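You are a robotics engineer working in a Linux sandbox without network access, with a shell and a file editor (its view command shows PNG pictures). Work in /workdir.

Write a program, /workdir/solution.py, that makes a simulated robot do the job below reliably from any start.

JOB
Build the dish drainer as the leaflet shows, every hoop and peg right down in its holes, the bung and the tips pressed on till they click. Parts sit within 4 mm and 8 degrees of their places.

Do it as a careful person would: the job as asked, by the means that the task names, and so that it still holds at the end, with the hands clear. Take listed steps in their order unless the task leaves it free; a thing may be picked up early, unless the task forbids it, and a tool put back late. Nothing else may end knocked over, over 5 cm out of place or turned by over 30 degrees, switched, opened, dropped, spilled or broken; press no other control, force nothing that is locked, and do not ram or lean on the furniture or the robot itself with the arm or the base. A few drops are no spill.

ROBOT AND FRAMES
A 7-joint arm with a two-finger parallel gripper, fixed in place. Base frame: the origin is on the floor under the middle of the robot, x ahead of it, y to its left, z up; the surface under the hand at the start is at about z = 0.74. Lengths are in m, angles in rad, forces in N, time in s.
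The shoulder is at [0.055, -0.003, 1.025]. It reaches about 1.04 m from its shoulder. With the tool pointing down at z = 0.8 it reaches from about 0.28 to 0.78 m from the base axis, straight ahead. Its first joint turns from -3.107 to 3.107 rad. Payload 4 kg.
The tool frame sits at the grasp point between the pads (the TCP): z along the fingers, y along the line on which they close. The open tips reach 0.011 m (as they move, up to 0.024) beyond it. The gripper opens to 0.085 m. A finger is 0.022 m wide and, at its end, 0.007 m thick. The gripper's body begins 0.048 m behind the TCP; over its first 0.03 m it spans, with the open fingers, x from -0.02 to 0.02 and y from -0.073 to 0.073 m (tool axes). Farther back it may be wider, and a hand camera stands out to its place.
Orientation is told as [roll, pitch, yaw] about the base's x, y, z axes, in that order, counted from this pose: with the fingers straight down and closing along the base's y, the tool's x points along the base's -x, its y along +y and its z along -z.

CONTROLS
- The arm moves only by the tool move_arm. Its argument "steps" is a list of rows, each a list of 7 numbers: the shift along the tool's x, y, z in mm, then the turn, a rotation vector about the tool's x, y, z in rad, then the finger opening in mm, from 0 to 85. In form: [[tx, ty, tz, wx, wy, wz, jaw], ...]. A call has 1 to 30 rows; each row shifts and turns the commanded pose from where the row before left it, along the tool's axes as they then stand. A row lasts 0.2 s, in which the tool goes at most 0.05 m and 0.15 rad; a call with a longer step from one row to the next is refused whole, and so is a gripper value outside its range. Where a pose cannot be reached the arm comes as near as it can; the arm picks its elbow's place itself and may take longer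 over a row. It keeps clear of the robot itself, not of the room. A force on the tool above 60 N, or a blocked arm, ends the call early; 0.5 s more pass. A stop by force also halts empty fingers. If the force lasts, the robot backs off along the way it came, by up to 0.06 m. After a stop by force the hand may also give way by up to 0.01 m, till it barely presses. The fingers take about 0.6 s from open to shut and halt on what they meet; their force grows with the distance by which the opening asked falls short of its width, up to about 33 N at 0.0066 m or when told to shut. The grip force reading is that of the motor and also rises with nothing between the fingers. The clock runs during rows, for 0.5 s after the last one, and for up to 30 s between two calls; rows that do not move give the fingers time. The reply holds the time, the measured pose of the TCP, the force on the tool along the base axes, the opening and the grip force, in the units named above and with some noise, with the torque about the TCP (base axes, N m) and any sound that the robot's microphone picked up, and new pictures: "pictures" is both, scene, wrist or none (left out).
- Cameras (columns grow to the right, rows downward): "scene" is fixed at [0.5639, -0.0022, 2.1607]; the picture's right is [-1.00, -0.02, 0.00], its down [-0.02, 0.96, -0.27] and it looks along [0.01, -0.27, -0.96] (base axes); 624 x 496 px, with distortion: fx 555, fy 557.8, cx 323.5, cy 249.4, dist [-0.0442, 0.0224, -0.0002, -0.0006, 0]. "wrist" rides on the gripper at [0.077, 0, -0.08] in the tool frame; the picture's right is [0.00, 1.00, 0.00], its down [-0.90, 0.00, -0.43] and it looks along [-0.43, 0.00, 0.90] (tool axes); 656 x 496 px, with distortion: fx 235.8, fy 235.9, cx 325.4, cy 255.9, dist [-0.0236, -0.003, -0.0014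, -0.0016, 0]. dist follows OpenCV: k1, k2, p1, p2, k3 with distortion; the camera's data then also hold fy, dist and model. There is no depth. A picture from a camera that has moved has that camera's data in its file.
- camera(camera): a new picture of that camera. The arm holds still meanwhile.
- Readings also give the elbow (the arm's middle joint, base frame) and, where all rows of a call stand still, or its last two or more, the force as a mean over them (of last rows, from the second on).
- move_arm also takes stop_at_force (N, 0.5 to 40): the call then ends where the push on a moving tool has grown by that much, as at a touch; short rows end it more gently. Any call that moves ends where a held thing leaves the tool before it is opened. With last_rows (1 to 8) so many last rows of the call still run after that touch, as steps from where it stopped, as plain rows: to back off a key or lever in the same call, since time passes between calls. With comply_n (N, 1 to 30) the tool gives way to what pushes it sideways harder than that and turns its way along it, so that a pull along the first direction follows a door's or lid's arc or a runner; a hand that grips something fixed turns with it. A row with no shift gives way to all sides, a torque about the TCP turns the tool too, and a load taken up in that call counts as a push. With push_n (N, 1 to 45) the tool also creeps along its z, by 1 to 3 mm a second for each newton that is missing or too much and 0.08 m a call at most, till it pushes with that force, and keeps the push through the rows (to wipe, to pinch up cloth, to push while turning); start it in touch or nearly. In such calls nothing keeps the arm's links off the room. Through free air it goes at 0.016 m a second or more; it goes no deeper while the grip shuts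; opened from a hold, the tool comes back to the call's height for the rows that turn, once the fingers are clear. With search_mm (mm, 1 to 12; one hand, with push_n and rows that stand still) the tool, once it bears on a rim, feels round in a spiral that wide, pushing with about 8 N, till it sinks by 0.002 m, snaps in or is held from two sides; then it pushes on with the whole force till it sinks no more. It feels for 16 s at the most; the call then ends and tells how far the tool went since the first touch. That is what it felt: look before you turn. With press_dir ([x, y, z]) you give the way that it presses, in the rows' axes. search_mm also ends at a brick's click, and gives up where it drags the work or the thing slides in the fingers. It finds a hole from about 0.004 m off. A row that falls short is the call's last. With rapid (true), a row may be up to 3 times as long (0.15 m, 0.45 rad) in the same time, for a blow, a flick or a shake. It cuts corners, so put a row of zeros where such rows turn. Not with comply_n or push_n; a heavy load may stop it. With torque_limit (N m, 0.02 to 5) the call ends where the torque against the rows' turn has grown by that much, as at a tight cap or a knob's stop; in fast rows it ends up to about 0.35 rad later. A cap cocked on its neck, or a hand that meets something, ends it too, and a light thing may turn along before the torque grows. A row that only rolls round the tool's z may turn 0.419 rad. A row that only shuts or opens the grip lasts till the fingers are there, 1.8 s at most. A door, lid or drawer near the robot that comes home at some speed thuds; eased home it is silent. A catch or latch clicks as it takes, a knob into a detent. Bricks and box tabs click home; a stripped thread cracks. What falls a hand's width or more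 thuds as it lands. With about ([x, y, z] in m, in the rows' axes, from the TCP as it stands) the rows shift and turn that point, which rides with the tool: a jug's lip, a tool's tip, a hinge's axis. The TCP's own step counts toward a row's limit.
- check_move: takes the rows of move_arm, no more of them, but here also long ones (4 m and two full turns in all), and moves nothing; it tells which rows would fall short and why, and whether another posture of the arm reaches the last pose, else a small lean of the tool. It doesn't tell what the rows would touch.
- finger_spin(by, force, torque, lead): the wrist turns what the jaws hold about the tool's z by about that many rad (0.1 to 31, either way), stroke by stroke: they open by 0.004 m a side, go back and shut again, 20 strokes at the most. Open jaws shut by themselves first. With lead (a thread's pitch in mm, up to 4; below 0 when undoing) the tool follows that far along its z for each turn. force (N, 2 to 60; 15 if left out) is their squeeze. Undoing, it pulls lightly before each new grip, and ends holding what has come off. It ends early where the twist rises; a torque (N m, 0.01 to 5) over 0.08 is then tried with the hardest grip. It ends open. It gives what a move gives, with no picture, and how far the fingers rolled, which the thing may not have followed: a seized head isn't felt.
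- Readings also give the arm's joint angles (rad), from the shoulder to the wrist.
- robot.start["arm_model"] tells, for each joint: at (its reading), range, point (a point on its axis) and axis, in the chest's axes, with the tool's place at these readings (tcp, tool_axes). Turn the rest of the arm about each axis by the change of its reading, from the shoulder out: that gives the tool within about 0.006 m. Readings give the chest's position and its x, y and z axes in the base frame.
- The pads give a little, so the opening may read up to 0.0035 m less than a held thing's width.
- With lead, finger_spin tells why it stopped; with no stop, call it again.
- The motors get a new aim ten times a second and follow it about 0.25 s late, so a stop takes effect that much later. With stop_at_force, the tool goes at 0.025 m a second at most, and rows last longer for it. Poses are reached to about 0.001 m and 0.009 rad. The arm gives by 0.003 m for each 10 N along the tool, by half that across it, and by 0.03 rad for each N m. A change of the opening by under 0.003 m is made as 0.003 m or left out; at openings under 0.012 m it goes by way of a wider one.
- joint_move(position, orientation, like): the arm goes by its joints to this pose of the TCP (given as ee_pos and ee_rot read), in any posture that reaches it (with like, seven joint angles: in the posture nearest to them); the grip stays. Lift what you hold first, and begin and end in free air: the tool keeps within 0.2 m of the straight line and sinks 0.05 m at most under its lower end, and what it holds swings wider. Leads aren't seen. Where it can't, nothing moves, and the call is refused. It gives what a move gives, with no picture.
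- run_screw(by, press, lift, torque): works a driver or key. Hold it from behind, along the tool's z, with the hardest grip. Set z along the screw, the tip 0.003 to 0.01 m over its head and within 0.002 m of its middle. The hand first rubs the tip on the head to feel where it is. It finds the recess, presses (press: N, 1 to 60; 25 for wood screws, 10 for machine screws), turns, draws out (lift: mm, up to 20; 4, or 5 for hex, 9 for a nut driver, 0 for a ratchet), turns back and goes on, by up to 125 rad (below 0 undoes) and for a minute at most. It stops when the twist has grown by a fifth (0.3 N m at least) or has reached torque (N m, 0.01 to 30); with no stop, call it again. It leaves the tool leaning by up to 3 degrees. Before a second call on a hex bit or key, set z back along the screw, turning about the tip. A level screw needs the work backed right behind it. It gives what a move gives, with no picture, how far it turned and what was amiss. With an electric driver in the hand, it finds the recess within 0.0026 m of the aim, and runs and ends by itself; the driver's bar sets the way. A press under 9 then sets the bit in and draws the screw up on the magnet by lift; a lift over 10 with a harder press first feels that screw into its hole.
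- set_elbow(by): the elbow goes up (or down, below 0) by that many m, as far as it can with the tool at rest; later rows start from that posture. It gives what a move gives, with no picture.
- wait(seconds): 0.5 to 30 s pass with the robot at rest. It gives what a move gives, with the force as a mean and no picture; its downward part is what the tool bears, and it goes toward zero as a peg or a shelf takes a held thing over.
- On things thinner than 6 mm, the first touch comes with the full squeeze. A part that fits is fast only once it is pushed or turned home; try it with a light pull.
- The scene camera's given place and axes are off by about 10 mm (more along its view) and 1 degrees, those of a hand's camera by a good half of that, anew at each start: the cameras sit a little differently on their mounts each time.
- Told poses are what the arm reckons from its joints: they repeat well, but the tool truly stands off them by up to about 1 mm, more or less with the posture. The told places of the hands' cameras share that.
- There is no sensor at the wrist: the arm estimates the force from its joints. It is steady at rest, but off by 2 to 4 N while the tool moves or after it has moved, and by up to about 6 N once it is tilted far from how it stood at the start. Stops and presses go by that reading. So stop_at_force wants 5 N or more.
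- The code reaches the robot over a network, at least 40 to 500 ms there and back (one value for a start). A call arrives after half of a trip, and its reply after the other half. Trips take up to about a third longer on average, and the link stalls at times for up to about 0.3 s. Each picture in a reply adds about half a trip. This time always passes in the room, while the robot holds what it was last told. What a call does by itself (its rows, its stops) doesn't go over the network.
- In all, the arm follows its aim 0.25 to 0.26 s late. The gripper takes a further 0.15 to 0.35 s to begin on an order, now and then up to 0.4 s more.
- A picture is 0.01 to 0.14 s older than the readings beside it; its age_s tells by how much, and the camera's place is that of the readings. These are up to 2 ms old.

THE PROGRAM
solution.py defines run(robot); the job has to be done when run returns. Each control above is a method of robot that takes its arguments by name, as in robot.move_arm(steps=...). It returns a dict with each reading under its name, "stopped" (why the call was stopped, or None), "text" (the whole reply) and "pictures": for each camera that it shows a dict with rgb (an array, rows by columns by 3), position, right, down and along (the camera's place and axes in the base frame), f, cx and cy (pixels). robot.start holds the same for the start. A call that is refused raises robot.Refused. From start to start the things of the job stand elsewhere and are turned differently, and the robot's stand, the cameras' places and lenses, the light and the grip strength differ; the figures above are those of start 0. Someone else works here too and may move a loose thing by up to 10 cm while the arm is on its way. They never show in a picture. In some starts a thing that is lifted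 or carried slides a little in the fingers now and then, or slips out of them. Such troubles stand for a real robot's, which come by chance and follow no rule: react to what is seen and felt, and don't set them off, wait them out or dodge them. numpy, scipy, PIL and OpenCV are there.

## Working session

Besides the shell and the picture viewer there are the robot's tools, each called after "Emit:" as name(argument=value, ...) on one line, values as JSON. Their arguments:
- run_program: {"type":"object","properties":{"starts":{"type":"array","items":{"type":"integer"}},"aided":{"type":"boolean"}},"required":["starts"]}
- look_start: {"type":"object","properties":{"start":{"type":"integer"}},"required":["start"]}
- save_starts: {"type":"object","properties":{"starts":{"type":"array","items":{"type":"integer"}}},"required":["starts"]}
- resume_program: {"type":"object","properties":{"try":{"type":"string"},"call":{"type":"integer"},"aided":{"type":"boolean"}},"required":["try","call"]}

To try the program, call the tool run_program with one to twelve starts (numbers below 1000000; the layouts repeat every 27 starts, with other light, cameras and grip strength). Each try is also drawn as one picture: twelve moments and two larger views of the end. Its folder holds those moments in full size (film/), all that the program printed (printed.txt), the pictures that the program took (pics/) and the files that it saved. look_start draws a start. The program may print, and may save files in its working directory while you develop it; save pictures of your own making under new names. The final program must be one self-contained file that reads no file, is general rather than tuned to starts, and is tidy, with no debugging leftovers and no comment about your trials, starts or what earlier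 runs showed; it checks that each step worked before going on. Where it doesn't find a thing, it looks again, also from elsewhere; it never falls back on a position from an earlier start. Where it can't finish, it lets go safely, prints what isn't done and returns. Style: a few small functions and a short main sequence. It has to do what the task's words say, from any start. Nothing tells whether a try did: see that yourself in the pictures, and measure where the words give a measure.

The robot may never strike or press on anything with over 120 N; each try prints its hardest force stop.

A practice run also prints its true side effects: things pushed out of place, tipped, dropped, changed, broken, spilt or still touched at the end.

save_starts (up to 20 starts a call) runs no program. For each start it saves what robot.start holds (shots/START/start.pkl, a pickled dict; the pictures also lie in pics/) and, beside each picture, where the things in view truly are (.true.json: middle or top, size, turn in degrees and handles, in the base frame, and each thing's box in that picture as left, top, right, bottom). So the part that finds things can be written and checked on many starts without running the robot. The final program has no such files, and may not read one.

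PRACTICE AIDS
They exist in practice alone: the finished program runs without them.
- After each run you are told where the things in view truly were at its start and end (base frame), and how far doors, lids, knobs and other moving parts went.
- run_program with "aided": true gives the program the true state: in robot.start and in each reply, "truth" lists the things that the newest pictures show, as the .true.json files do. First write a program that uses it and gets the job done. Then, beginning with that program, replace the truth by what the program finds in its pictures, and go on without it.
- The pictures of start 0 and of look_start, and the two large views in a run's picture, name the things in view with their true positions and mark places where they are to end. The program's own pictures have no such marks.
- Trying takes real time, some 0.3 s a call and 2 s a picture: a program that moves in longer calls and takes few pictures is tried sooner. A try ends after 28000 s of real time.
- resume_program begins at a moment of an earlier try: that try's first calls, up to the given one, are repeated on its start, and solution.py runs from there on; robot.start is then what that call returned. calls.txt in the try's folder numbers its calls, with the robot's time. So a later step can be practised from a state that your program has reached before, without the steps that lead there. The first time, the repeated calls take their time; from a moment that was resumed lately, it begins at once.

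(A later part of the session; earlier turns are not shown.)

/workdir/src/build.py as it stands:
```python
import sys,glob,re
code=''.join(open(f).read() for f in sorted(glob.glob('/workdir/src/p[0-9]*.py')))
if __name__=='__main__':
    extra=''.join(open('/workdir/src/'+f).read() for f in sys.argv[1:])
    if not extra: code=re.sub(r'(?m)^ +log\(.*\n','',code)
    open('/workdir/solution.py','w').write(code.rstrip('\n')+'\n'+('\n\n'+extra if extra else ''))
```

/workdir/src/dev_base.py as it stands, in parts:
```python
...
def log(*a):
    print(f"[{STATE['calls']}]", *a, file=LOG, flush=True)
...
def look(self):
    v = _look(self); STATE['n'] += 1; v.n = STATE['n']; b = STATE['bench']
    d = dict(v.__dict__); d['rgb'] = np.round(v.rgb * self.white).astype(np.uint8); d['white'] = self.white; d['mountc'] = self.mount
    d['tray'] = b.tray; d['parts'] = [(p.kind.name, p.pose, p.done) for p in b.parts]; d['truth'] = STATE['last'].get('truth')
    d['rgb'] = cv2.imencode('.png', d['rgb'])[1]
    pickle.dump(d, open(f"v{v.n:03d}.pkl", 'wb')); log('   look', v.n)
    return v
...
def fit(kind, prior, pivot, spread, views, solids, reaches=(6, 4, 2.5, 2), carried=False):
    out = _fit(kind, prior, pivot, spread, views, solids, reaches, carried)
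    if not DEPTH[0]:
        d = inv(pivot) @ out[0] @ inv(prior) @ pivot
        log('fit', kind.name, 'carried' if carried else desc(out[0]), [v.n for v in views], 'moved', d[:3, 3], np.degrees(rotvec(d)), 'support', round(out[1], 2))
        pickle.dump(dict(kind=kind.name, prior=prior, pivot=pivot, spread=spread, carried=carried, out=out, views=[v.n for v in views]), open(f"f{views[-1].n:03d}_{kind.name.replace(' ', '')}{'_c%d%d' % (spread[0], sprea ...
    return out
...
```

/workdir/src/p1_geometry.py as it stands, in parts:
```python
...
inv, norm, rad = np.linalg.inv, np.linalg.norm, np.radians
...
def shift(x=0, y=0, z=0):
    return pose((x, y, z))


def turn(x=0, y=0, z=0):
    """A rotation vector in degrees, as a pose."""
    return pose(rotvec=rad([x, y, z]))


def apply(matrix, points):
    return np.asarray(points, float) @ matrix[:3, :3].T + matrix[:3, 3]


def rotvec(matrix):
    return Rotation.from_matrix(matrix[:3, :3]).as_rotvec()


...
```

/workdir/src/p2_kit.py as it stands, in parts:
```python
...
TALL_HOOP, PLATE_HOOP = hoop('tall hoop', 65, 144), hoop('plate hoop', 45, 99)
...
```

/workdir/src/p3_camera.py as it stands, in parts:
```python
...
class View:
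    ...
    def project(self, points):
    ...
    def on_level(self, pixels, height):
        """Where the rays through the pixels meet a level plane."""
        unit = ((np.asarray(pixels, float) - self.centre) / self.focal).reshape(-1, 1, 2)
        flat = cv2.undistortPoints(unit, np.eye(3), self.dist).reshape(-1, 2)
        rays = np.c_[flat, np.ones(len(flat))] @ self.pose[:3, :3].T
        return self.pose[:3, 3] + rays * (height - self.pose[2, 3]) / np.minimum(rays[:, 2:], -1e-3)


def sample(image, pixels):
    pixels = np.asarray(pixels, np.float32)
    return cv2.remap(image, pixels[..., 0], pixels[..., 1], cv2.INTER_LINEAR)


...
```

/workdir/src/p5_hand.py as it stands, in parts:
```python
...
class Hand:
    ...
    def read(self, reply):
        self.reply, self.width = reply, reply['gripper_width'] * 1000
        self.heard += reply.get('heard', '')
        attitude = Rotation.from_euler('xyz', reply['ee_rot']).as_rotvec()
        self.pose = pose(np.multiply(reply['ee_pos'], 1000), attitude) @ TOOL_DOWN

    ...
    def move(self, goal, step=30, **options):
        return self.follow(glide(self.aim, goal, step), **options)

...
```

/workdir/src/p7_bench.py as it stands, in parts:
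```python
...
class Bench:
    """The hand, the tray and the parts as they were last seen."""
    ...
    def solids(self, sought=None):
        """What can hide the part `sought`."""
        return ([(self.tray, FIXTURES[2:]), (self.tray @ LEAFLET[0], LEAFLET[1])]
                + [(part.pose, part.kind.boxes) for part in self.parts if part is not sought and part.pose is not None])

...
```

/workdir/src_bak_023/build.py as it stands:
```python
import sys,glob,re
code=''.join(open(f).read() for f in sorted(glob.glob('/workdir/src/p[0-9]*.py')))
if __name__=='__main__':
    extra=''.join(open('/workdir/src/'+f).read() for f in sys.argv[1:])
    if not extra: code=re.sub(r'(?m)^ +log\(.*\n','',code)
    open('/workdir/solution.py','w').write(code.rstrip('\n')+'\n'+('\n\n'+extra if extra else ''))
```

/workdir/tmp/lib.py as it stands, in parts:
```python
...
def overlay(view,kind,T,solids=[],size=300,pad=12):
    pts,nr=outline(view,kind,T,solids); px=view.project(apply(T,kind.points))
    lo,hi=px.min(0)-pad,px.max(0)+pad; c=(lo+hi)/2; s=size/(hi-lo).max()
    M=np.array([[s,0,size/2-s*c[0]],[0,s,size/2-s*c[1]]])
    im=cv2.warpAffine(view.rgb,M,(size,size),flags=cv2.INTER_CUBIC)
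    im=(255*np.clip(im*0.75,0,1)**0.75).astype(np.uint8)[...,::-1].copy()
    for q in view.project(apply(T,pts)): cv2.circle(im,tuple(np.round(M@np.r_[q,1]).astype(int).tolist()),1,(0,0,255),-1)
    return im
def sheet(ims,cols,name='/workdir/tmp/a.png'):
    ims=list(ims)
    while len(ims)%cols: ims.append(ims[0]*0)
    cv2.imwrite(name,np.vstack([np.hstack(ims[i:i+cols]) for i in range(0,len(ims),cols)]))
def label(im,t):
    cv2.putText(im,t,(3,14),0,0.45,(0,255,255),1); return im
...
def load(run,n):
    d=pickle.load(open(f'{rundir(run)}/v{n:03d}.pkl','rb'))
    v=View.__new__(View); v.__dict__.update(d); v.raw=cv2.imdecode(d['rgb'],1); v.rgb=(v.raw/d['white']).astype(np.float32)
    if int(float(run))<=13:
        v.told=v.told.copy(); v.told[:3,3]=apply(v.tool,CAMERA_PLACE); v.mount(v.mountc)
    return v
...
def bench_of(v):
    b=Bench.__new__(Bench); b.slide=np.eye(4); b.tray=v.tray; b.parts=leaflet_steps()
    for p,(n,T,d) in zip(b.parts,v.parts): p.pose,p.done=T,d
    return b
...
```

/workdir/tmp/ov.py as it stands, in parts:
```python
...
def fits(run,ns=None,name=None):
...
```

```bash
cd /workdir/tmp && cat > t44.py <<'E'
from ov import *
v=load('23.13',34); d=[d for d in fits('23.13',[34]) if d['carried']][0]; k=TALL_HOOP; b=bench_of(v)
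sol=b.solids(b.parts[3]); c0=apply(d['prior'],k.middle); ims=[]
for x,z,a,r in [(3,-7,1.7,1),(5,-7,0,1)]:
    P=d['pivot']@shift(x,0,z)@turn(x=r,y=a)@inv(d['pivot'])@d['prior']
    T,s=fit(k,P,d['pivot'],(1,0.3,1,1,1,0.5),[v],sol,(3,2,2),True)
    print(apply(P,k.middle)-c0,apply(T,k.middle)-c0,s)
    ims.append(overlay(v,k,v.tool@T,sol,800,15))
w=copy.copy(v); w.rgb=np.clip((v.rgb-0.45)*2.2,0,2)
ims.append(overlay(w,k,v.tool@T,[(np.eye(4),np.array([[(-1e4,-1e4,-1e4),(1e4,1e4,1e4)]]))],800,15))
sheet(ims,3)
E
python3 t44.py
```

```text
[ 4.91 -1.13 -7.45] [ 4.7  -1.43 -6.6 ] 0.5704321722760447
[ 5.   -1.13 -7.42] [ 4.94 -1.56 -6.77] 0.5635673523624491
```

View /workdir/tmp/a.png

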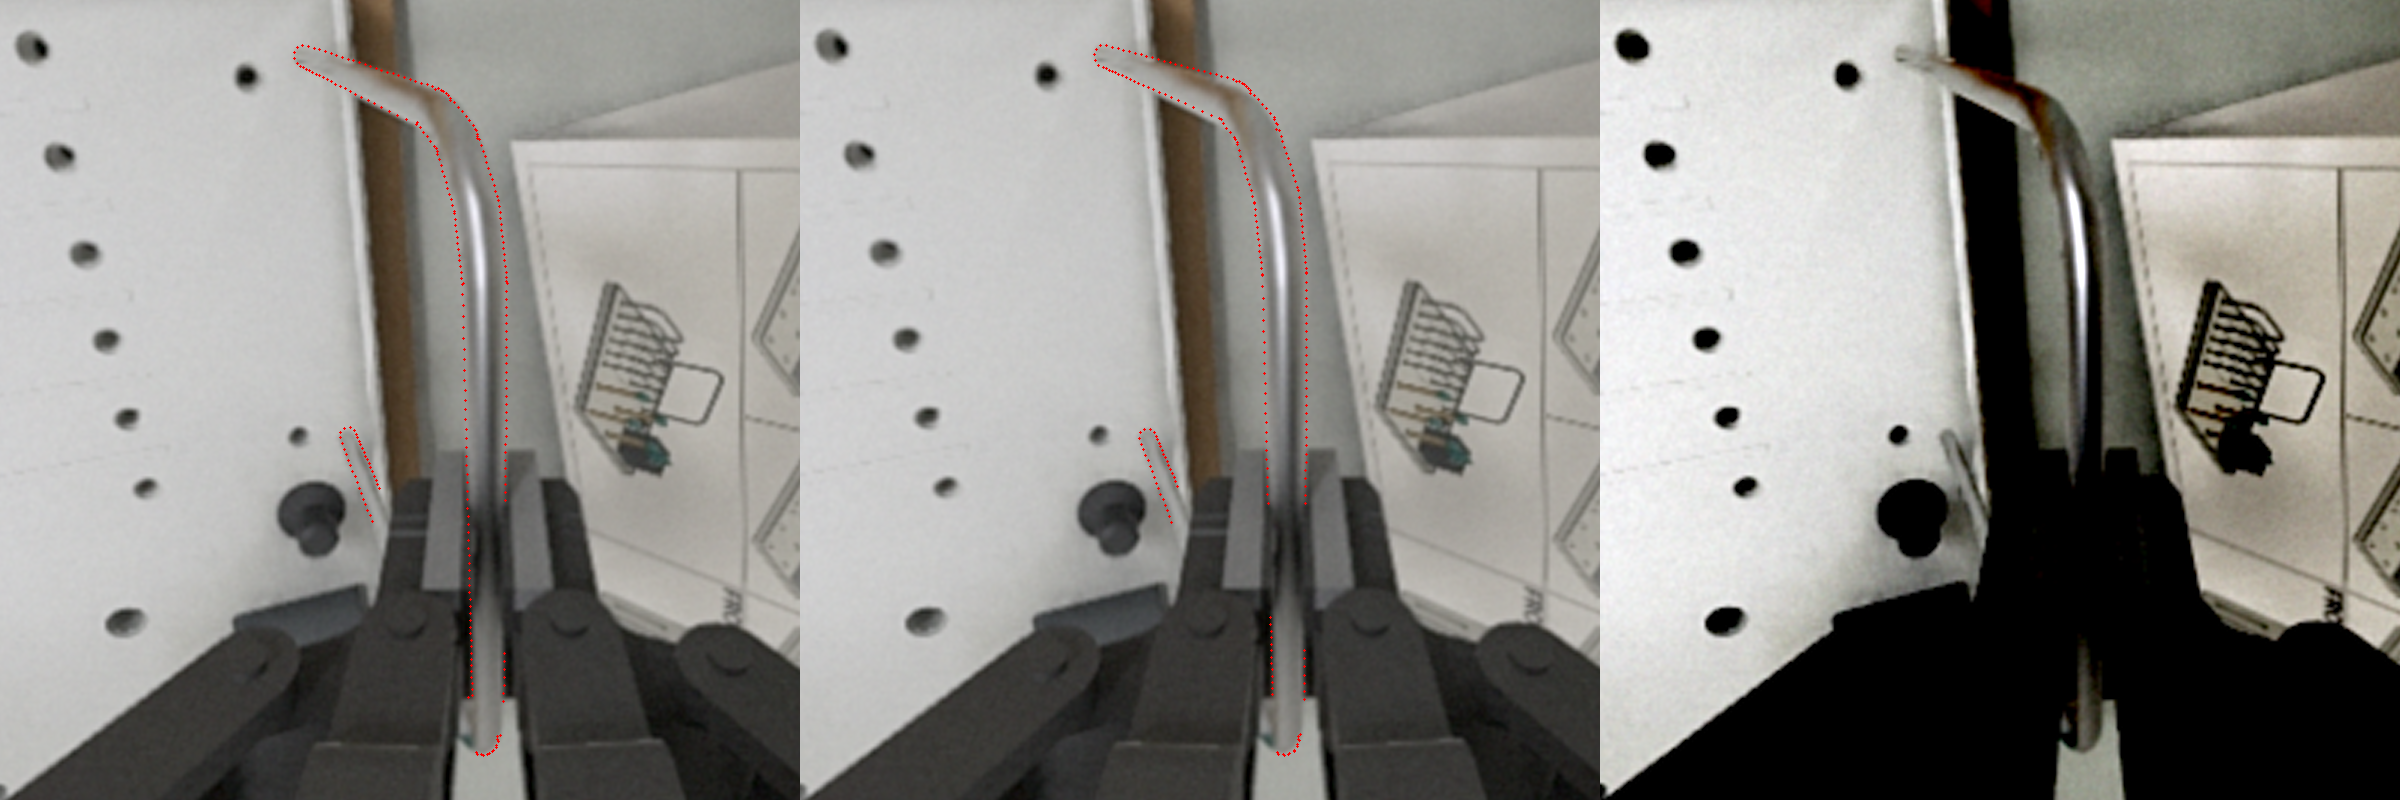

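```bash
cd /workdir && sed -n 141,147p runs/023_start13/calls.txt | cut -c1-120; cat > src/dev_exp.py <<'E'

def run(robot):
    robot.start['pictures'] = robot.camera(camera='wrist')['pictures']
    b = Bench(robot); st = pickle.load(open('/workdir/runs/023_start13/s03.pkl', 'rb'))
    b.tray, b.hand.mount, b.hand.white, b.hand.jaw = st['tray'], st['mount'], st['white'], 0
    for p, (T, d) in zip(b.parts, st['parts']): p.pose, p.done = T, d
    h = b.hand; T0 = h.aim
    for d in [(0, 0, 0), (0, -22, 0), (12, -44, 0), (-15, -70, 10), (0, -150, 10), (0, -230, 0), (0, -250, 0), (0, -250, 60), (-30, -240, -15)]:
        h.move(shift(*b.tray[:3, :3] @ d) @ T0); h.look()
E
python3 src/build.py dev_base.py dev_exp.py
```

```text
141 290.0 s move_arm
142 293.1 s move_arm
143 296.3 s move_arm
144 297.4 s wait
145 297.4 s camera
146 298.8 s move_arm
147 301.1 s move_arm
```

Emit:
resume_program(try="023_start13", call=145, aided=true)

```text
start 13: the program ran to its end; ended at 317 s after 28 calls; force stops 0; side effects: drainer tall is still touched; picture: runs/024_start13/film.png
truly, at the start (base frame, m): plate hoop middle [0.752, 0.001, 0.803], turned -135.0 degrees; plate hoop middle [0.729, -0.022, 0.803], turned -135.0 degrees; plate hoop middle [0.706, -0.045, 0.803], turned -135.0 degrees; plate hoop middle [0.684, -0.067, 0.803], turned -135.0 degrees; plate hoop middle [0.661, -0.09, 0.803], turned -135.0 degrees; plate hoop middle [0.639, -0.112, 0.803], turned -135.0 degrees; glass peg middle [0.356, -0.445, 0.814], turned -135.0 degrees; glass peg middle [0.323, -0.477, 0.814], turned -135.0 degrees; glass peg middle [0.291, -0.51, 0.814], turned -135.0 degrees; glass peg middle [0.258, -0.542, 0.814], turned -135.0 degrees; tall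 hoop middle [0.782, -0.146, 0.826], turned -135.0 degrees; cutlery cup middle [0.444, -0.556, 0.795], turned -119.0 degrees; cup divider middle [0.339, -0.603, 0.807], turned -135.0 degrees; peg tip middle [0.311, -0.332, 0.76], turned -105.0 degrees; peg tip middle [0.279, -0.434, 0.76], turned -116.0 degrees; peg tip middle [0.235, -0.459, 0.76], turned -135.0 degrees
truly, at the end (base frame, m): plate hoop middle [0.752, 0.001, 0.803], turned -135.0 degrees; plate hoop middle [0.729, -0.022, 0.803], turned -135.0 degrees; plate hoop middle [0.706, -0.045, 0.803], turned -135.0 degrees; plate hoop middle [0.684, -0.067, 0.803], turned -135.0 degrees; plate hoop middle [0.661, -0.09, 0.803], turned -135.0 degrees; plate hoop middle [0.639, -0.112, 0.803], turned -135.0 degrees; glass peg middle [0.356, -0.445, 0.814], turned -135.0 degrees; glass peg middle [0.323, -0.477, 0.814], turned -135.0 degrees; glass peg middle [0.291, -0.51, 0.814], turned -135.0 degrees; glass peg middle [0.258, -0.542, 0.814], turned -135.0 degrees; tall hoop middle [0.52, -0.145, 0.848], turned -135.0 degrees; cutlery cup middle [0.514, -0.451, 0.802], turned -135.0 degrees; cup divider middle [0.514, -0.451, 0.814], turned -135.0 degrees; peg tip middle [0.311, -0.332, 0.76], turned -105.0 degrees; peg tip middle [0.279, -0.434, 0.76], turned -116.0 degrees; peg tip middle [0.235, -0.459, 0.76], turned -135.0 degrees
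```

```bash
cd /workdir/tmp && cat > t45.py <<'E'
from ov import *
d=[d for d in fits('23.13',[34]) if d['carried']][0]; k=TALL_HOOP; c0=apply(d['prior'],k.middle); ims=[]
vs=[load('24.13',n) for n in range(1,10)]; b=bench_of(vs[0]); sol=b.solids(b.parts[3])
def multi(views):
    R=[]
    for x,z,a in itertools.product((-5,0,5),(-6,0,6),(-2.5,0,2.5)):
        P=d['pivot']@shift(x,0,z)@turn(y=a)@inv(d['pivot'])@d['prior']
        T,s=fit(k,P,d['pivot'],(2,0.3,3,1,1.5,0.5),views,sol,(5,3,2,2),True)
        R.append((s,apply(T,k.middle)-c0,T[:3,3]-d['prior'][:3,3],np.degrees(rotvec(T@inv(d['prior']))),(x,z,a),T))
    R.sort(key=lambda r:-r[0]); return R
for v in vs:
    t=min([t for t in v.truth if t['name']==k.name],key=lambda t:norm(np.multiply(t['centre'],1000)-apply(v.tool,c0))); tc=apply(inv(v.tool),np.multiply(t['centre'],1000))
    R=multi([v]); print(v.n,'truth',tc-c0,t['tilt'])
    for r in R[:2]: print('   %.2f'%r[0],*r[1:4])
    ims.append(label(overlay(v,k,v.tool@R[0][-1],sol,480,15),str(v.n)))
for ii in ([0,1,2],[1,2,3],[0,1,2,3,4],[5,6,7]):
    print(ii)
    for r in multi([vs[i] for i in ii])[:2]: print('   %.2f'%r[0],*r[1:4])
sheet(ims[1:],4)
E
python3 t45.py
```

```text
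1 truth [ 4.79 -1.35 -7.43] 2
   0.64 [ 1.68  0.36 -3.26] [-0.43  0.78 -3.14] [-0.36 -1.76 -0.07]
   0.63 [ 1.71  0.77 -2.77] [-0.27  1.59 -2.51] [-0.69 -1.63 -0.12]
2 truth [ 5.21 -1.37 -6.79] 2
   0.70 [ 4.56 -1.68 -6.18] [ 5.23 -3.42 -6.84] [ 1.48  0.64 -0.18]
   0.70 [ 2.61 -1.2  -4.39] [ 1.24 -2.36 -4.84] [ 0.99 -1.09 -0.21]
3 truth [ 4.86 -1.29 -7.19] 2
   0.79 [ 4.28 -1.44 -6.31] [ 5.96 -3.2  -7.  ] [1.51 1.32 0.29]
   0.69 [ 4.43 -1.39 -6.3 ] [ 5.59 -3.08 -6.95] [1.44 0.9  0.25]
4 truth [ 4.58 -1.9  -6.77] 2
   0.71 [ 2.9   1.13 -4.01] [ 3.05  2.14 -3.65] [-0.86  0.16 -0.1 ]
   0.71 [ 3.86 -1.28 -5.89] [ 3.9  -2.74 -6.44] [ 1.24  0.05 -0.03]
5 truth [ 4.58 -1.57 -7.4 ] 2
   0.87 [ 4.6  -1.59 -6.53] [ 6.04 -3.39 -7.23] [1.53 1.18 0.11]
   0.86 [ 4.53 -1.56 -6.39] [ 6.02 -3.32 -7.07] [1.49 1.21 0.16]
6 truth [ 4.79 -1.84 -6.86] 2
   0.77 [ 3.99 -1.3  -7.36] [ 4.54 -2.71 -7.9 ] [1.21 0.44 0.08]
   0.77 [ 2.8   0.96 -3.68] [ 3.22  1.83 -3.37] [-0.73  0.38 -0.06]
7 truth [ 4.72 -1.84 -6.65] 2
   0.71 [ 4.6  -1.4  -6.45] [ 5.55 -3.01 -7.06] [1.37 0.76 0.12]
   0.68 [ 2.83 -0.25  3.93] [ 4.56 -0.69  3.75] [0.37 1.45 0.05]
8 truth [ 4.51 -1.74 -7.14] 2
   0.76 [ 2.94  0.71 -4.06] [ 3.6   1.32 -3.85] [-0.52  0.54  0.06]
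   0.75 [ 2.89 -0.26  1.44] [ 4.17 -0.65  1.28] [ 0.33  1.08 -0.  ]
9 truth [ 4.58 -1.28 -6.55] 2
   0.72 [ 2.18  1.53 -3.18] [ 2.14  2.98 -2.68] [-1.22 -0.05  0.03]
   0.71 [2.   0.68 2.12] [2.31 1.24 2.32] [-0.47  0.29 -0.07]
[0, 1, 2]
   0.60 [ 4.48 -1.37 -6.13] [ 5.31 -2.86 -6.7 ] [ 1.27  0.72 -0.02]
   0.58 [2.38 0.38 3.23] [2.75 0.8  3.38] [-0.35  0.39 -0.22]
[1, 2, 3]
   0.69 [ 4.52 -1.57 -6.54] [ 5.95 -3.34 -7.23] [1.5  1.2  0.03]
   0.67 [ 4.6  -1.57 -6.45] [ 5.48 -3.31 -7.12] [ 1.48  0.75 -0.03]
[0, 1, 2, 3, 4]
   0.70 [ 4.57 -1.58 -6.4 ] [ 5.76 -3.34 -7.08] [1.5  0.99 0.03]
   0.65 [ 4.5  -1.43 -6.38] [ 5.94 -3.05 -7.01] [1.38 1.21 0.04]
[5, 6, 7]
   0.73 [2.72 0.   1.85] [ 3.87 -0.13  1.8 ] [ 0.11  0.98 -0.03]
   0.72 [ 4.37 -1.22 -6.15] [ 5.55 -2.63 -6.69] [1.2  0.99 0.06]
```

View /workdir/tmp/a.png

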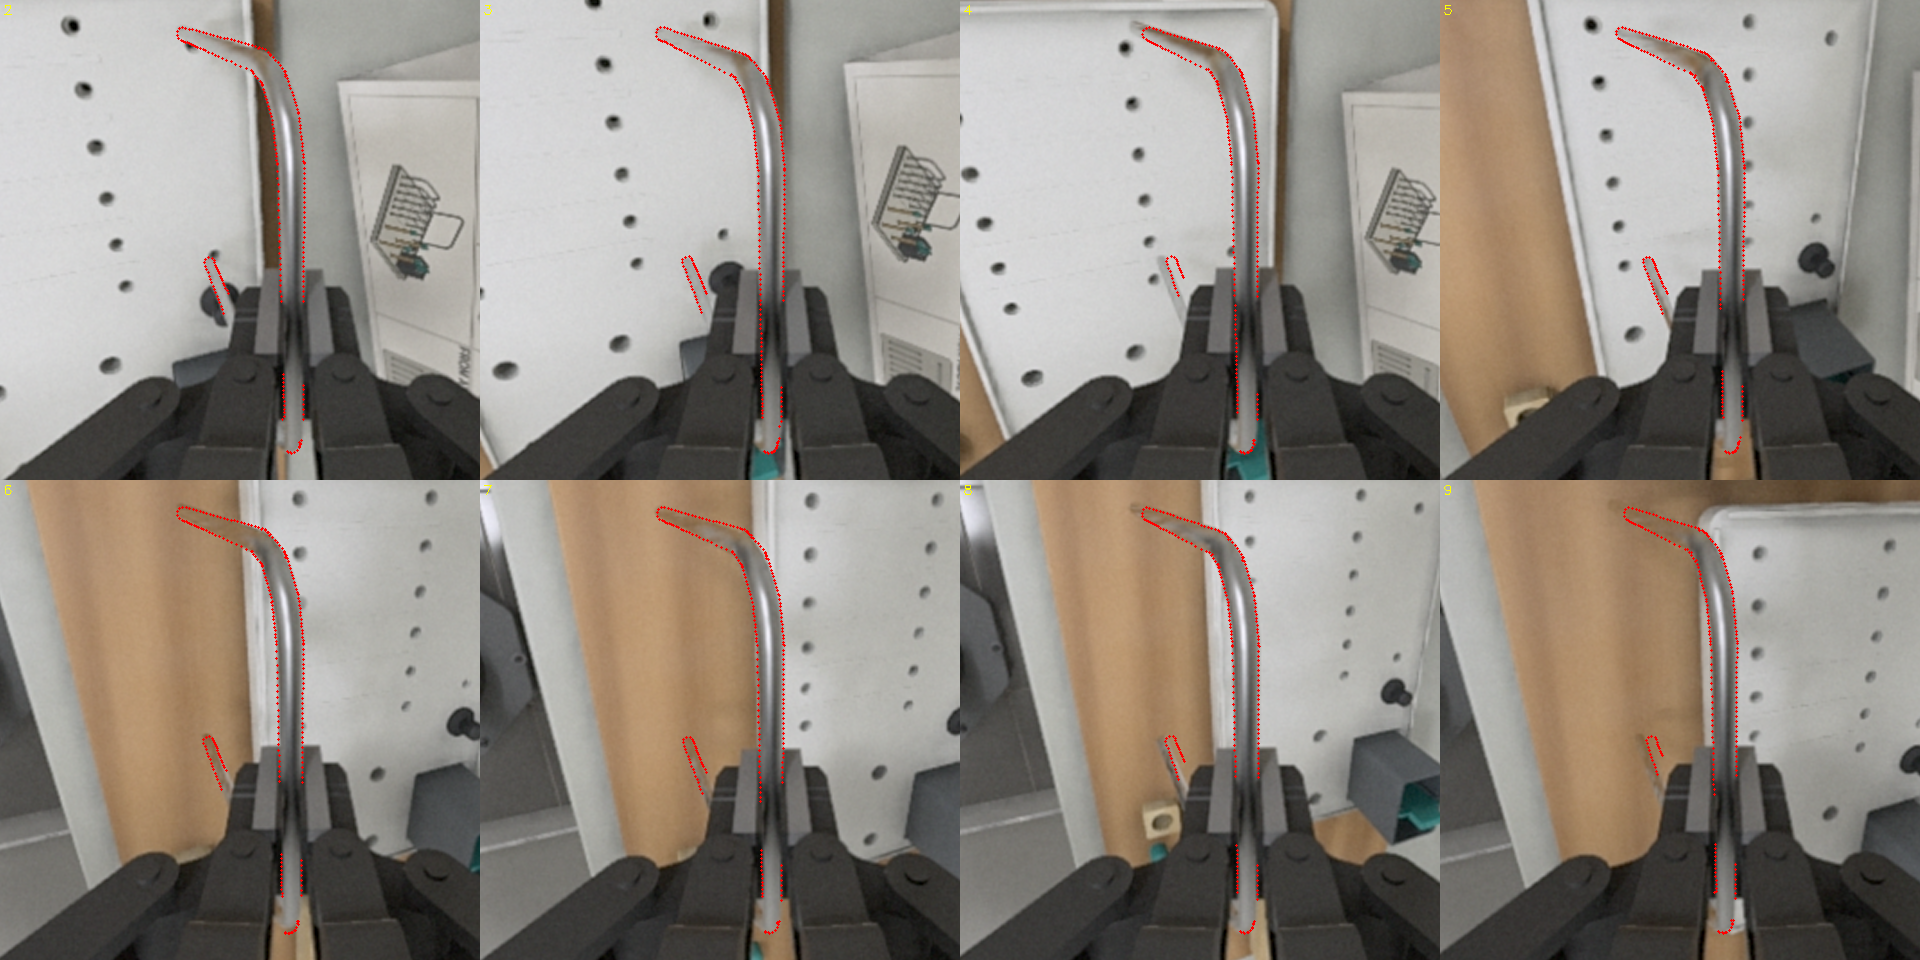

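```bash
cd /workdir/tmp && cat > t46.py <<'E'
from ov import *
import lib
from multiprocessing import Pool
OPT={}
def nearest_edges2(view, pixels, normals, paint, reach):
    steps = np.arange(-reach - 2.5, reach + 2.51, 0.5)
    colours = sample(view.rgb, pixels[:, None] + steps[:, None] * normals[:, None])
    change = (colours[:, 3:-6] - colours[:, 6:-3]) / (colours.mean((1, 2))[:, None, None] + 0.1)
    contrast = norm(change, axis=-1) / 1.7
    if OPT['signed']: contrast=contrast*(change.sum(-1)<0)
    steps = steps[:-9] + 2.25
    pick=np.minimum(contrast,OPT['cap'])+0.05*contrast
    peak = (pick * np.exp(-0.5 * (steps / reach) ** 2))[:, 1:-1].argmax(1) + 1
    before, top, after = (contrast[np.arange(len(peak)), peak + k] for k in (-1, 0, 1))
    nudge = np.clip(0.5 * (after - before) / np.maximum(2 * top - before - after, 1e-6), -1, 1)
    return steps[peak] + nudge * 0.5, np.clip(top / OPT['thr'] - 0.3, 0, 1)
lib.nearest_edges=nearest_edges2
d=[d for d in fits('23.13',[34]) if d['carried']][0]; k=TALL_HOOP
vs=[load('24.13',n) for n in range(1,10)]; b=bench_of(vs[0]); sol=b.solids(b.parts[3])
TRUE=np.array([5.9,-3.3,-7.1])
def job(opt):
    OPT.update(opt); out=[]
    for ii in ([0],[1],[2],[3],[4],[6],[0,1,2],[1,2,3]):
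        views=[vs[i] for i in ii]; good=bad=0
        for x,z,a in itertools.product((-5,0,5),(-6,0,6),(-2.5,0,2.5)):
            P=d['pivot']@shift(x,0,z)@turn(y=a)@inv(d['pivot'])@d['prior']
            T,s=fit(k,P,d['pivot'],(2,0.3,3,1,1.5,0.5),views,sol,(5,3,2,2),True)
            e=vs[0].tool[:3,:3]@(T[:3,3]-d['prior'][:3,3]-TRUE)
            if norm(e[:2])<2: good=max(good,s)
            else: bad=max(bad,s)
        out.append(f'{good:.2f}/{bad:.2f}')
    return opt,out
for o,r in Pool(2).map(job,[dict(signed=s,thr=t,cap=9) for s in (0,1) for t in (0.08,0.04,0.025)]): print(o,*r)
E
python3 t46.py
```

```text
{'signed': 0, 'thr': 0.08, 'cap': 9} 0.00/0.64 0.70/0.70 0.79/0.65 0.68/0.71 0.87/0.75 0.71/0.68 0.60/0.58 0.69/0.64
{'signed': 0, 'thr': 0.04, 'cap': 9} 0.00/0.67 0.71/0.72 0.81/0.67 0.68/0.73 0.87/0.76 0.72/0.73 0.63/0.61 0.71/0.67
{'signed': 0, 'thr': 0.025, 'cap': 9} 0.00/0.67 0.71/0.73 0.81/0.69 0.68/0.74 0.87/0.77 0.72/0.75 0.62/0.62 0.70/0.68
{'signed': 1, 'thr': 0.08, 'cap': 9} 0.00/0.55 0.00/0.46 0.58/0.52 0.68/0.61 0.73/0.59 0.62/0.58 0.38/0.45 0.51/0.47
{'signed': 1, 'thr': 0.04, 'cap': 9} 0.00/0.60 0.00/0.52 0.59/0.54 0.70/0.61 0.73/0.60 0.64/0.63 0.47/0.49 0.52/0.51
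{'signed': 1, 'thr': 0.025, 'cap': 9} 0.00/0.61 0.00/0.55 0.58/0.55 0.70/0.60 0.73/0.61 0.65/0.65 0.48/0.49 0.52/0.52
```

```bash
cd /workdir/tmp && cat > t47.py <<'E'
from ov import *
d=[d for d in fits('23.13',[34]) if d['carried']][0]; k=TALL_HOOP
vs=[load('24.13',n) for n in range(1,10)]; tray=vs[0].tray
H,W=vs[0].rgb.shape[:2]; px=np.stack(np.meshgrid(np.arange(W),np.arange(H)),-1).reshape(-1,2)
def blur(v): return cv2.GaussianBlur(v.rgb,(0,0),0.7)
def diff(a,b,h):
    q=b.project(a.on_level(px,tray[2,3]+h)).reshape(H,W,2)
    return norm(np.log(blur(a)+0.05)-np.log(sample(blur(b),q)+0.05),axis=-1)/1.7
def F_warp(views):
    out=[]
    for a in views:
        out.append(np.min([diff(a,b,h) for b in views if b is not a for h in (0,-24,-34)],0))
    return np.clip(np.array(out)/0.05,0,1).mean(0)
def F_med(views):
    out=[]
    for a in views:
        bg=cv2.medianBlur(np.clip(a.rgb*180,0,255).astype(np.uint8),31)/180
        out.append(norm(np.log(blur(a)+0.05)-np.log(bg+0.05),axis=-1)/1.7)
    return np.clip(np.array(out)/0.06,0,1).mean(0)
ims=[]
for ii in ([0,1,2],[1,2,3]):
    for f in (F_warp,F_med):
        F=f([vs[i] for i in ii]); ims.append(cv2.resize((255*(1-F))[30:330,220:400].astype(np.uint8),None,fx=2.5,fy=2.5,interpolation=cv2.INTER_CUBIC))
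sheet(ims,4)
E
python3 t47.py
```

```text
(no output)
```

View /workdir/tmp/a.png

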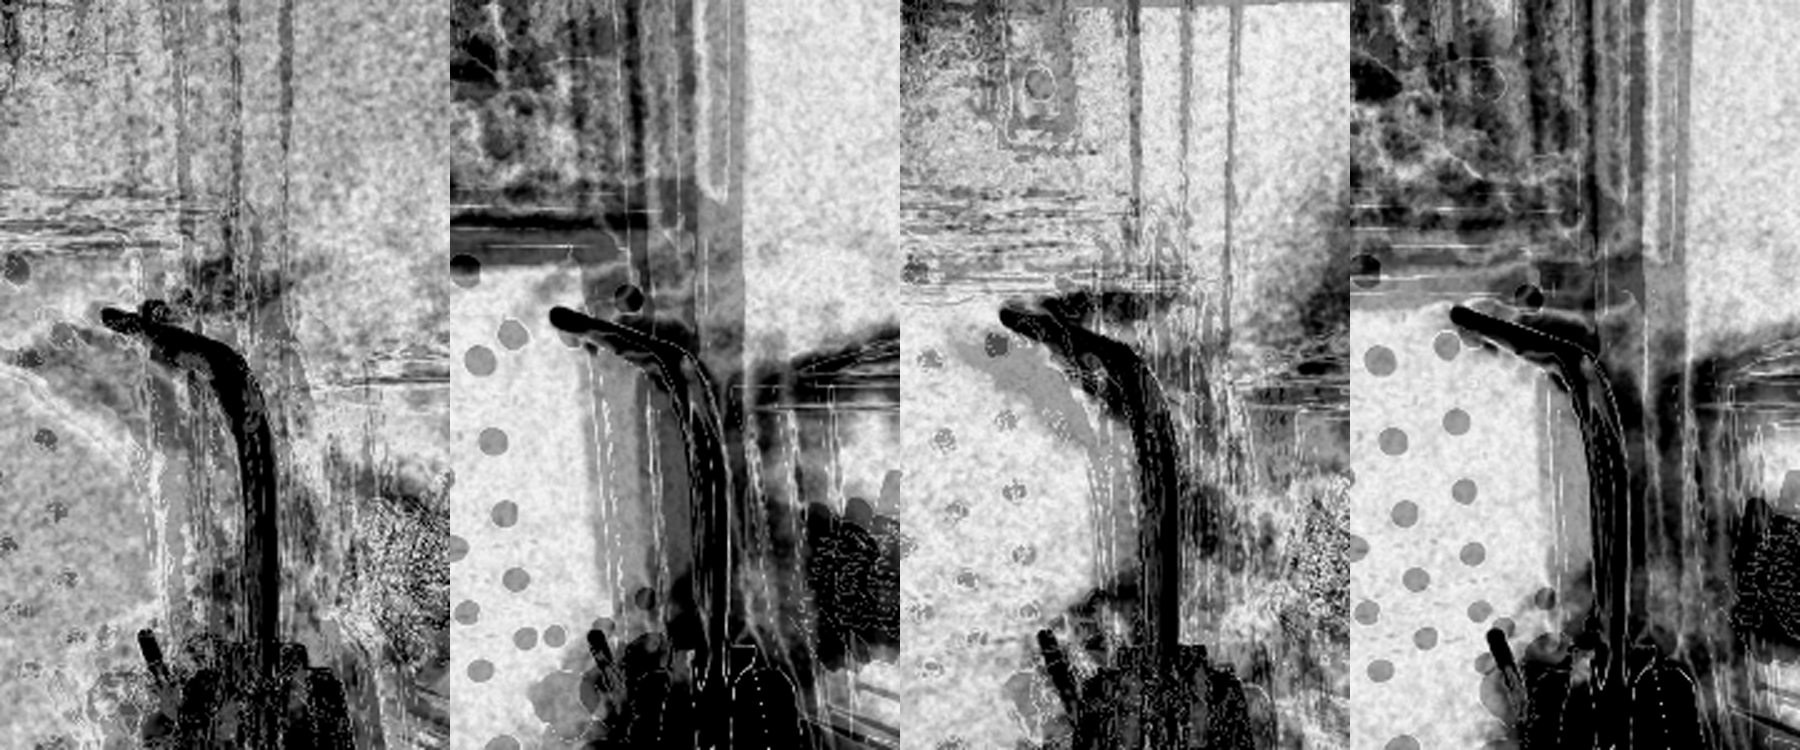

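```bash
cd /workdir/tmp && cat > t47.py <<'E'
from ov import *
from multiprocessing import Pool
d=[d for d in fits('23.13',[34]) if d['carried']][0]; k=TALL_HOOP
vs=[load('24.13',n) for n in range(1,10)]; tray=vs[0].tray
def F_med(views,sat=0.08):
    out=[]
    for a in views:
        bg=cv2.medianBlur(np.clip(a.rgb*180,0,255).astype(np.uint8),31)/180
        out.append(norm(cv2.GaussianBlur(a.rgb,(0,0),0.7)-bg,axis=-1)/(bg.mean(-1)+0.1)/1.7)
    F=np.clip(np.min(out,0)/sat,0,1).astype(np.float32)
    return cv2.morphologyEx(F,cv2.MORPH_CLOSE,np.ones((3,3)))
TRUE=np.array([5.9,-3.3,-7.1])
k2=copy.copy(k); k2.paint=(lambda r,g,b:r,(0.15,0,0))
def job(ii):
    F=F_med([vs[i] for i in ii]); v=copy.copy(vs[ii[0]]); v.rgb=np.dstack([F]*3); good=bad=0; best=(0,)
    for x,z,a in itertools.product((-5,0,5),(-6,0,6),(-2.5,0,2.5)):
        P=d['pivot']@shift(x,0,z)@turn(y=a)@inv(d['pivot'])@d['prior']
        T,s=fit(k2,P,d['pivot'],(2,0.3,3,1,1.5,0.5),[v],[],(5,3,2,2),True)
        e=vs[0].tool[:3,:3]@(T[:3,3]-d['prior'][:3,3]-TRUE)
        if norm(e[:2])<2: good=max(good,s)
        else: bad=max(bad,s)
        if s>best[0]: best=(s,T,e)
    v.rgb=1.3-1.2*v.rgb
    return ii,good,bad,best[2],overlay(v,k,v.tool@best[1],[],480,15)
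R=Pool(2).map(job,([0,1],[1,2],[2,3],[0,1,2],[1,2,3],[2,3,4],[1],[2]))
for r in R: print(r[0],'%.2f/%.2f'%r[1:3],r[3])
sheet([r[4] for r in R],4)
E
python3 t47.py
```

```text
[0, 1] 0.23/0.17 [0.53 1.03 2.94]
[1, 2] 0.29/0.23 [-0.07  0.53 -0.54]
[2, 3] 0.29/0.24 [0.4  0.42 1.11]
[0, 1, 2] 0.31/0.25 [-0.02  0.22 -0.52]
[1, 2, 3] 0.31/0.25 [0.38 0.71 0.56]
[2, 3, 4] 0.37/0.30 [0.39 0.3  1.42]
[1] 0.13/0.14 [  3.5   -5.78 -12.54]
[2] 0.29/0.21 [-0.22  0.26  0.36]
```

View /workdir/tmp/a.png

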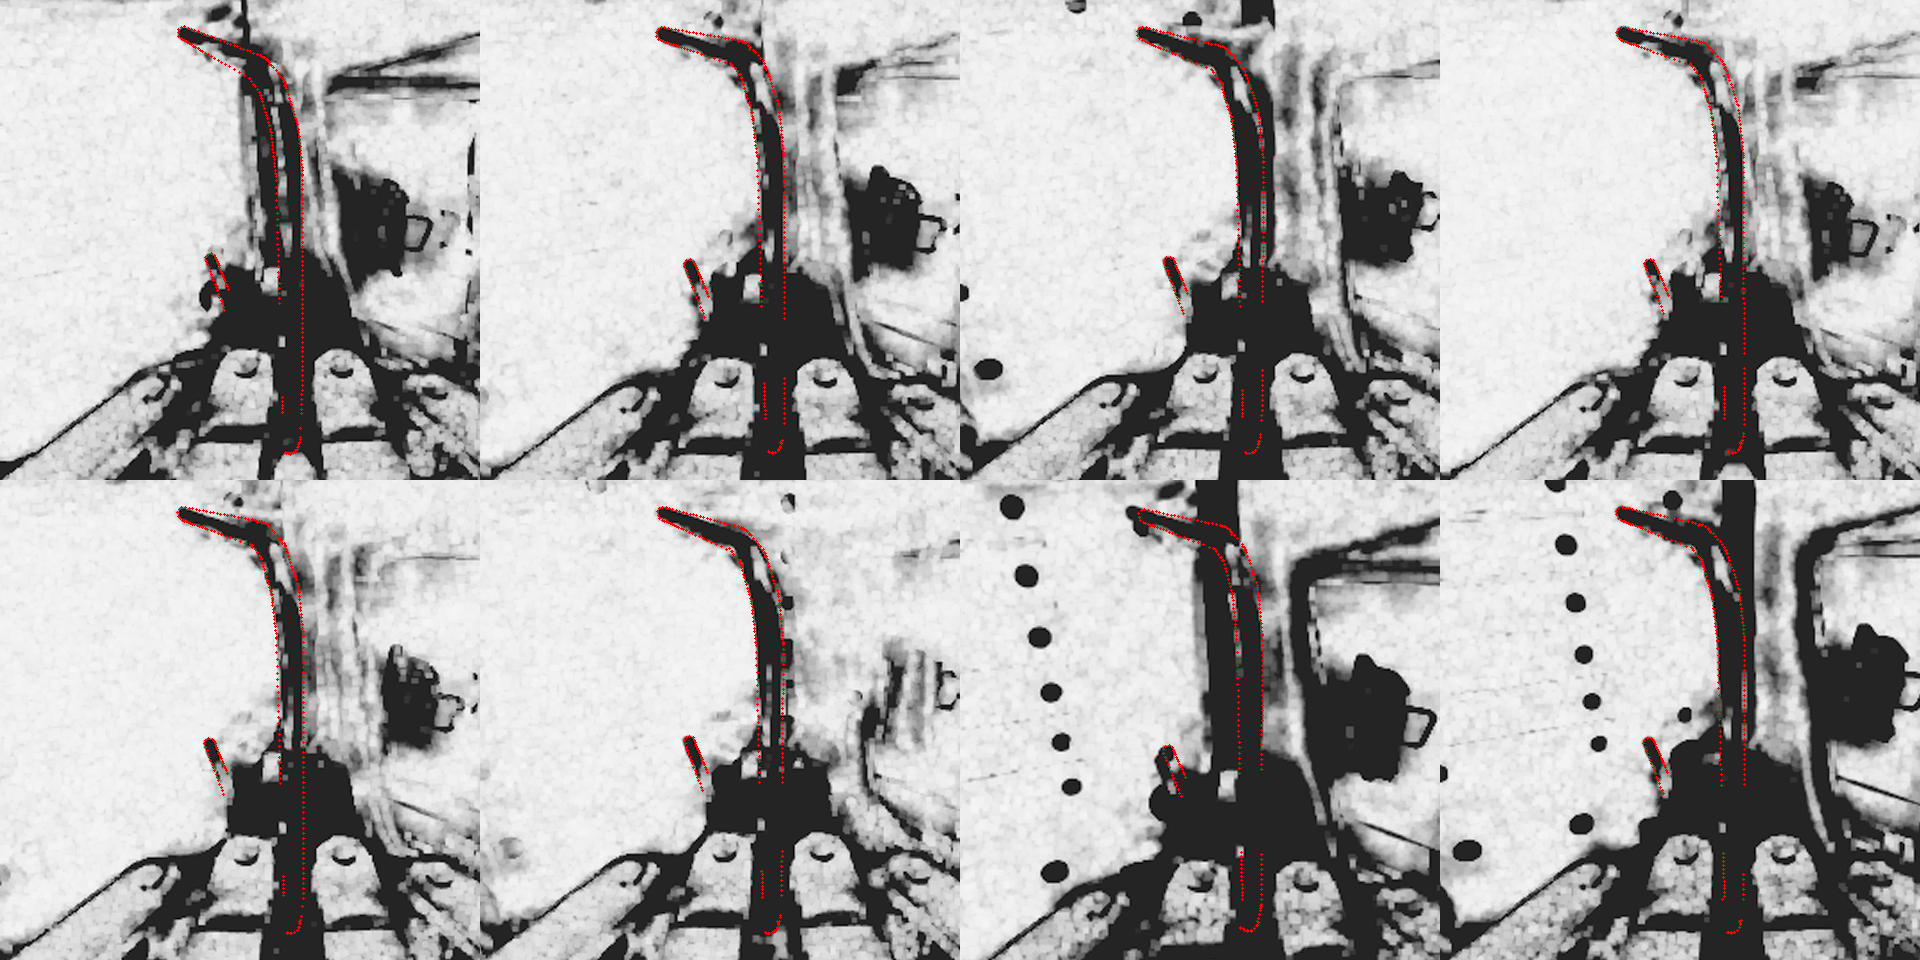

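```bash
cd /workdir && python3 - <<'E'
import glob,re,collections,numpy as np
H=collections.defaultdict(list)
for f in sorted(glob.glob('runs/0[12][0-9]_start*/log.txt')):
    if int(f[5:8])<17: continue
    for l in open(f):
        m=re.search(r'=== PART \d+ (.*)',l)
        if m: k=m[1]
        m=re.search(r'\] (touch|pressed|searched) \[(.*?)\]',l)
        if m:
            z=float(m[2].split()[2])
            if m[1]=='touch': H[k].append([z])
            else: H[k][-1].append(z)
for k,v in H.items():
    a=np.array([x[0] for x in v if len(x)==1]); print(k,len(a),np.percentile(a,[0,10,50,90,100]).round(1),[x for x in v if len(x)>1])
E
grep -n "look 44$" -A1 runs/017_start1/log.txt | cut -c1-150;  grep -n "look 60$" -A1 runs/017_start3/log.txt | cut -c1-150; grep -B30 "look 44$" runs/017_start1/log.txt | grep PART;  grep -B30 "look 60$" runs/017_start3/log.txt | grep PART
cat > src/dev_exp.py <<'E'

def run(robot):
    robot.start['pictures'] = robot.camera(camera='wrist')['pictures']
    exec(open('/workdir/src/dev_cfg.txt').read(), globals())
    b = Bench(robot); st = pickle.load(open(STATEFILE, 'rb'))
    b.tray, b.hand.mount, b.hand.white, b.hand.jaw = st['tray'], st['mount'], st['white'], 0
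    for p, (T, d) in zip(b.parts, st['parts']): p.pose, p.done = T, d
    h = b.hand; T0 = h.aim
    for d in [(0, 0, 0), (11, 14, 0), (22, 0, 0), (11, -14, 0), (-15, 14, 0), (0, -20, 10)]:
        h.move(shift(*b.tray[:3, :3] @ d) @ T0); h.look()
E
python3 src/build.py dev_base.py dev_exp.py
```

```text
cup 11 [-0.7 -0.3  0.4  0.9  1.2] [[0.4, 0.9], [-0.8, -0.8], [2.0, 2.2], [-0.6, 0.5], [17.7, 1.3], [5.6, 5.9], [5.1, 5.2], [4.5, 4.5]]
divider 10 [-1.1 -0.9 -0.2  0.2  0.7] [[-0.6, 0.3], [-0.2, 0.6], [-5.8, -5.3], [-0.2, 1.4], [82.4, 83.2, 82.6], [81.3, 82.3, 81.0], [80.6, 84.5, 79.1]]
tall hoop 9 [-0.5 -0.3  0.   0.4  0.6] [[-8.0, -12.4], [-0.0, -0.1], [0.3, 0.3], [0.2, 0.6], [17.7, 0.0], [14.8, 11.4, -68.1]]
plate hoop 54 [-3.4 -0.4 -0.1  0.7  1.1] [[-6.7, -6.2], [-0.4, -0.5], [-0.5, 0.2], [0.1, 0.7], [-0.3, 0.6], [-0.6, -0.1], [0.2, 0.0], [-6.4, -5.0], [-1.1, -1.4], [-0.5, -0.4], [0.2, 0.8], [-3.4, -3.6], [-3.3, -2.8], [-0.4, 0.5], [-0.3, -0.1], [-0.2, 0.4], [-3.1, -1.4], [-5.7, -3.9], [-0.2, 0.2], [-0.2, 0.6], [0.1, 0.4], [0.1, 0.5], [-0.2, -0.2], [17.1, 0.8]]
peg 36 [-0.4 -0.1  0.2  0.8  1.6] [[1.3, 1.2], [-0.2, -0.2], [0.6, 0.5], [0.7, 0.7], [0.1, 1.1], [1.3, 1.1], [0.3, 0.2], [0.2, 0.2], [0.0, 1.1], [-0.3, -0.4], [-0.5, -0.5], [-0.2, -0.1]]
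tip 34 [-3.3  4.2  4.9  5.6  6.6] [[4.7, -1.6], [4.3, -1.1], [3.6, -4.2], [1.1, -3.9], [2.9, -0.2], [-4.1, -9.1], [4.7, -2.3], [3.7, -2.1], [4.4, -2.2], [3.8, -3.5], [3.2, -3.3], [2.9, -2.2], [4.7, -2.9], [14.9, 14.2, 9.8], [6.2, 4.9], [6.9, 4.8]]
bung 16 [5.7 6.1 6.8 7.6 7.8] [[6.7, 0.8], [12.6, 7.2], [8.6, 6.7], [12.7, 8.4, 8.3], [16.1, 8.1, 7.8], [13.1, 6.1], [13.9, 7.6], [12.5, 5.6], [13.8, 6.6], [18.3, 23.8, 11.0], [16.2, 19.0, 13.0], [16.5, 21.3, 15.8], [14.7, 19.0, 7.3], [10.6, 6.7], [10.7, 5.9]]
249:[208]    look 44
250-[208] fit plate hoop carried [44] moved [-0.1  0.3 -0.1] [-1.4  0.   0.1] support 0.73
391:[301]    look 60
392-[301] fit plate hoop carried [60] moved [-0.1  0.2  0.1] [ 0.3  0.  -0. ] support 0.64
[198] === PART 5 plate hoop
[291] === PART 9 plate hoop
```

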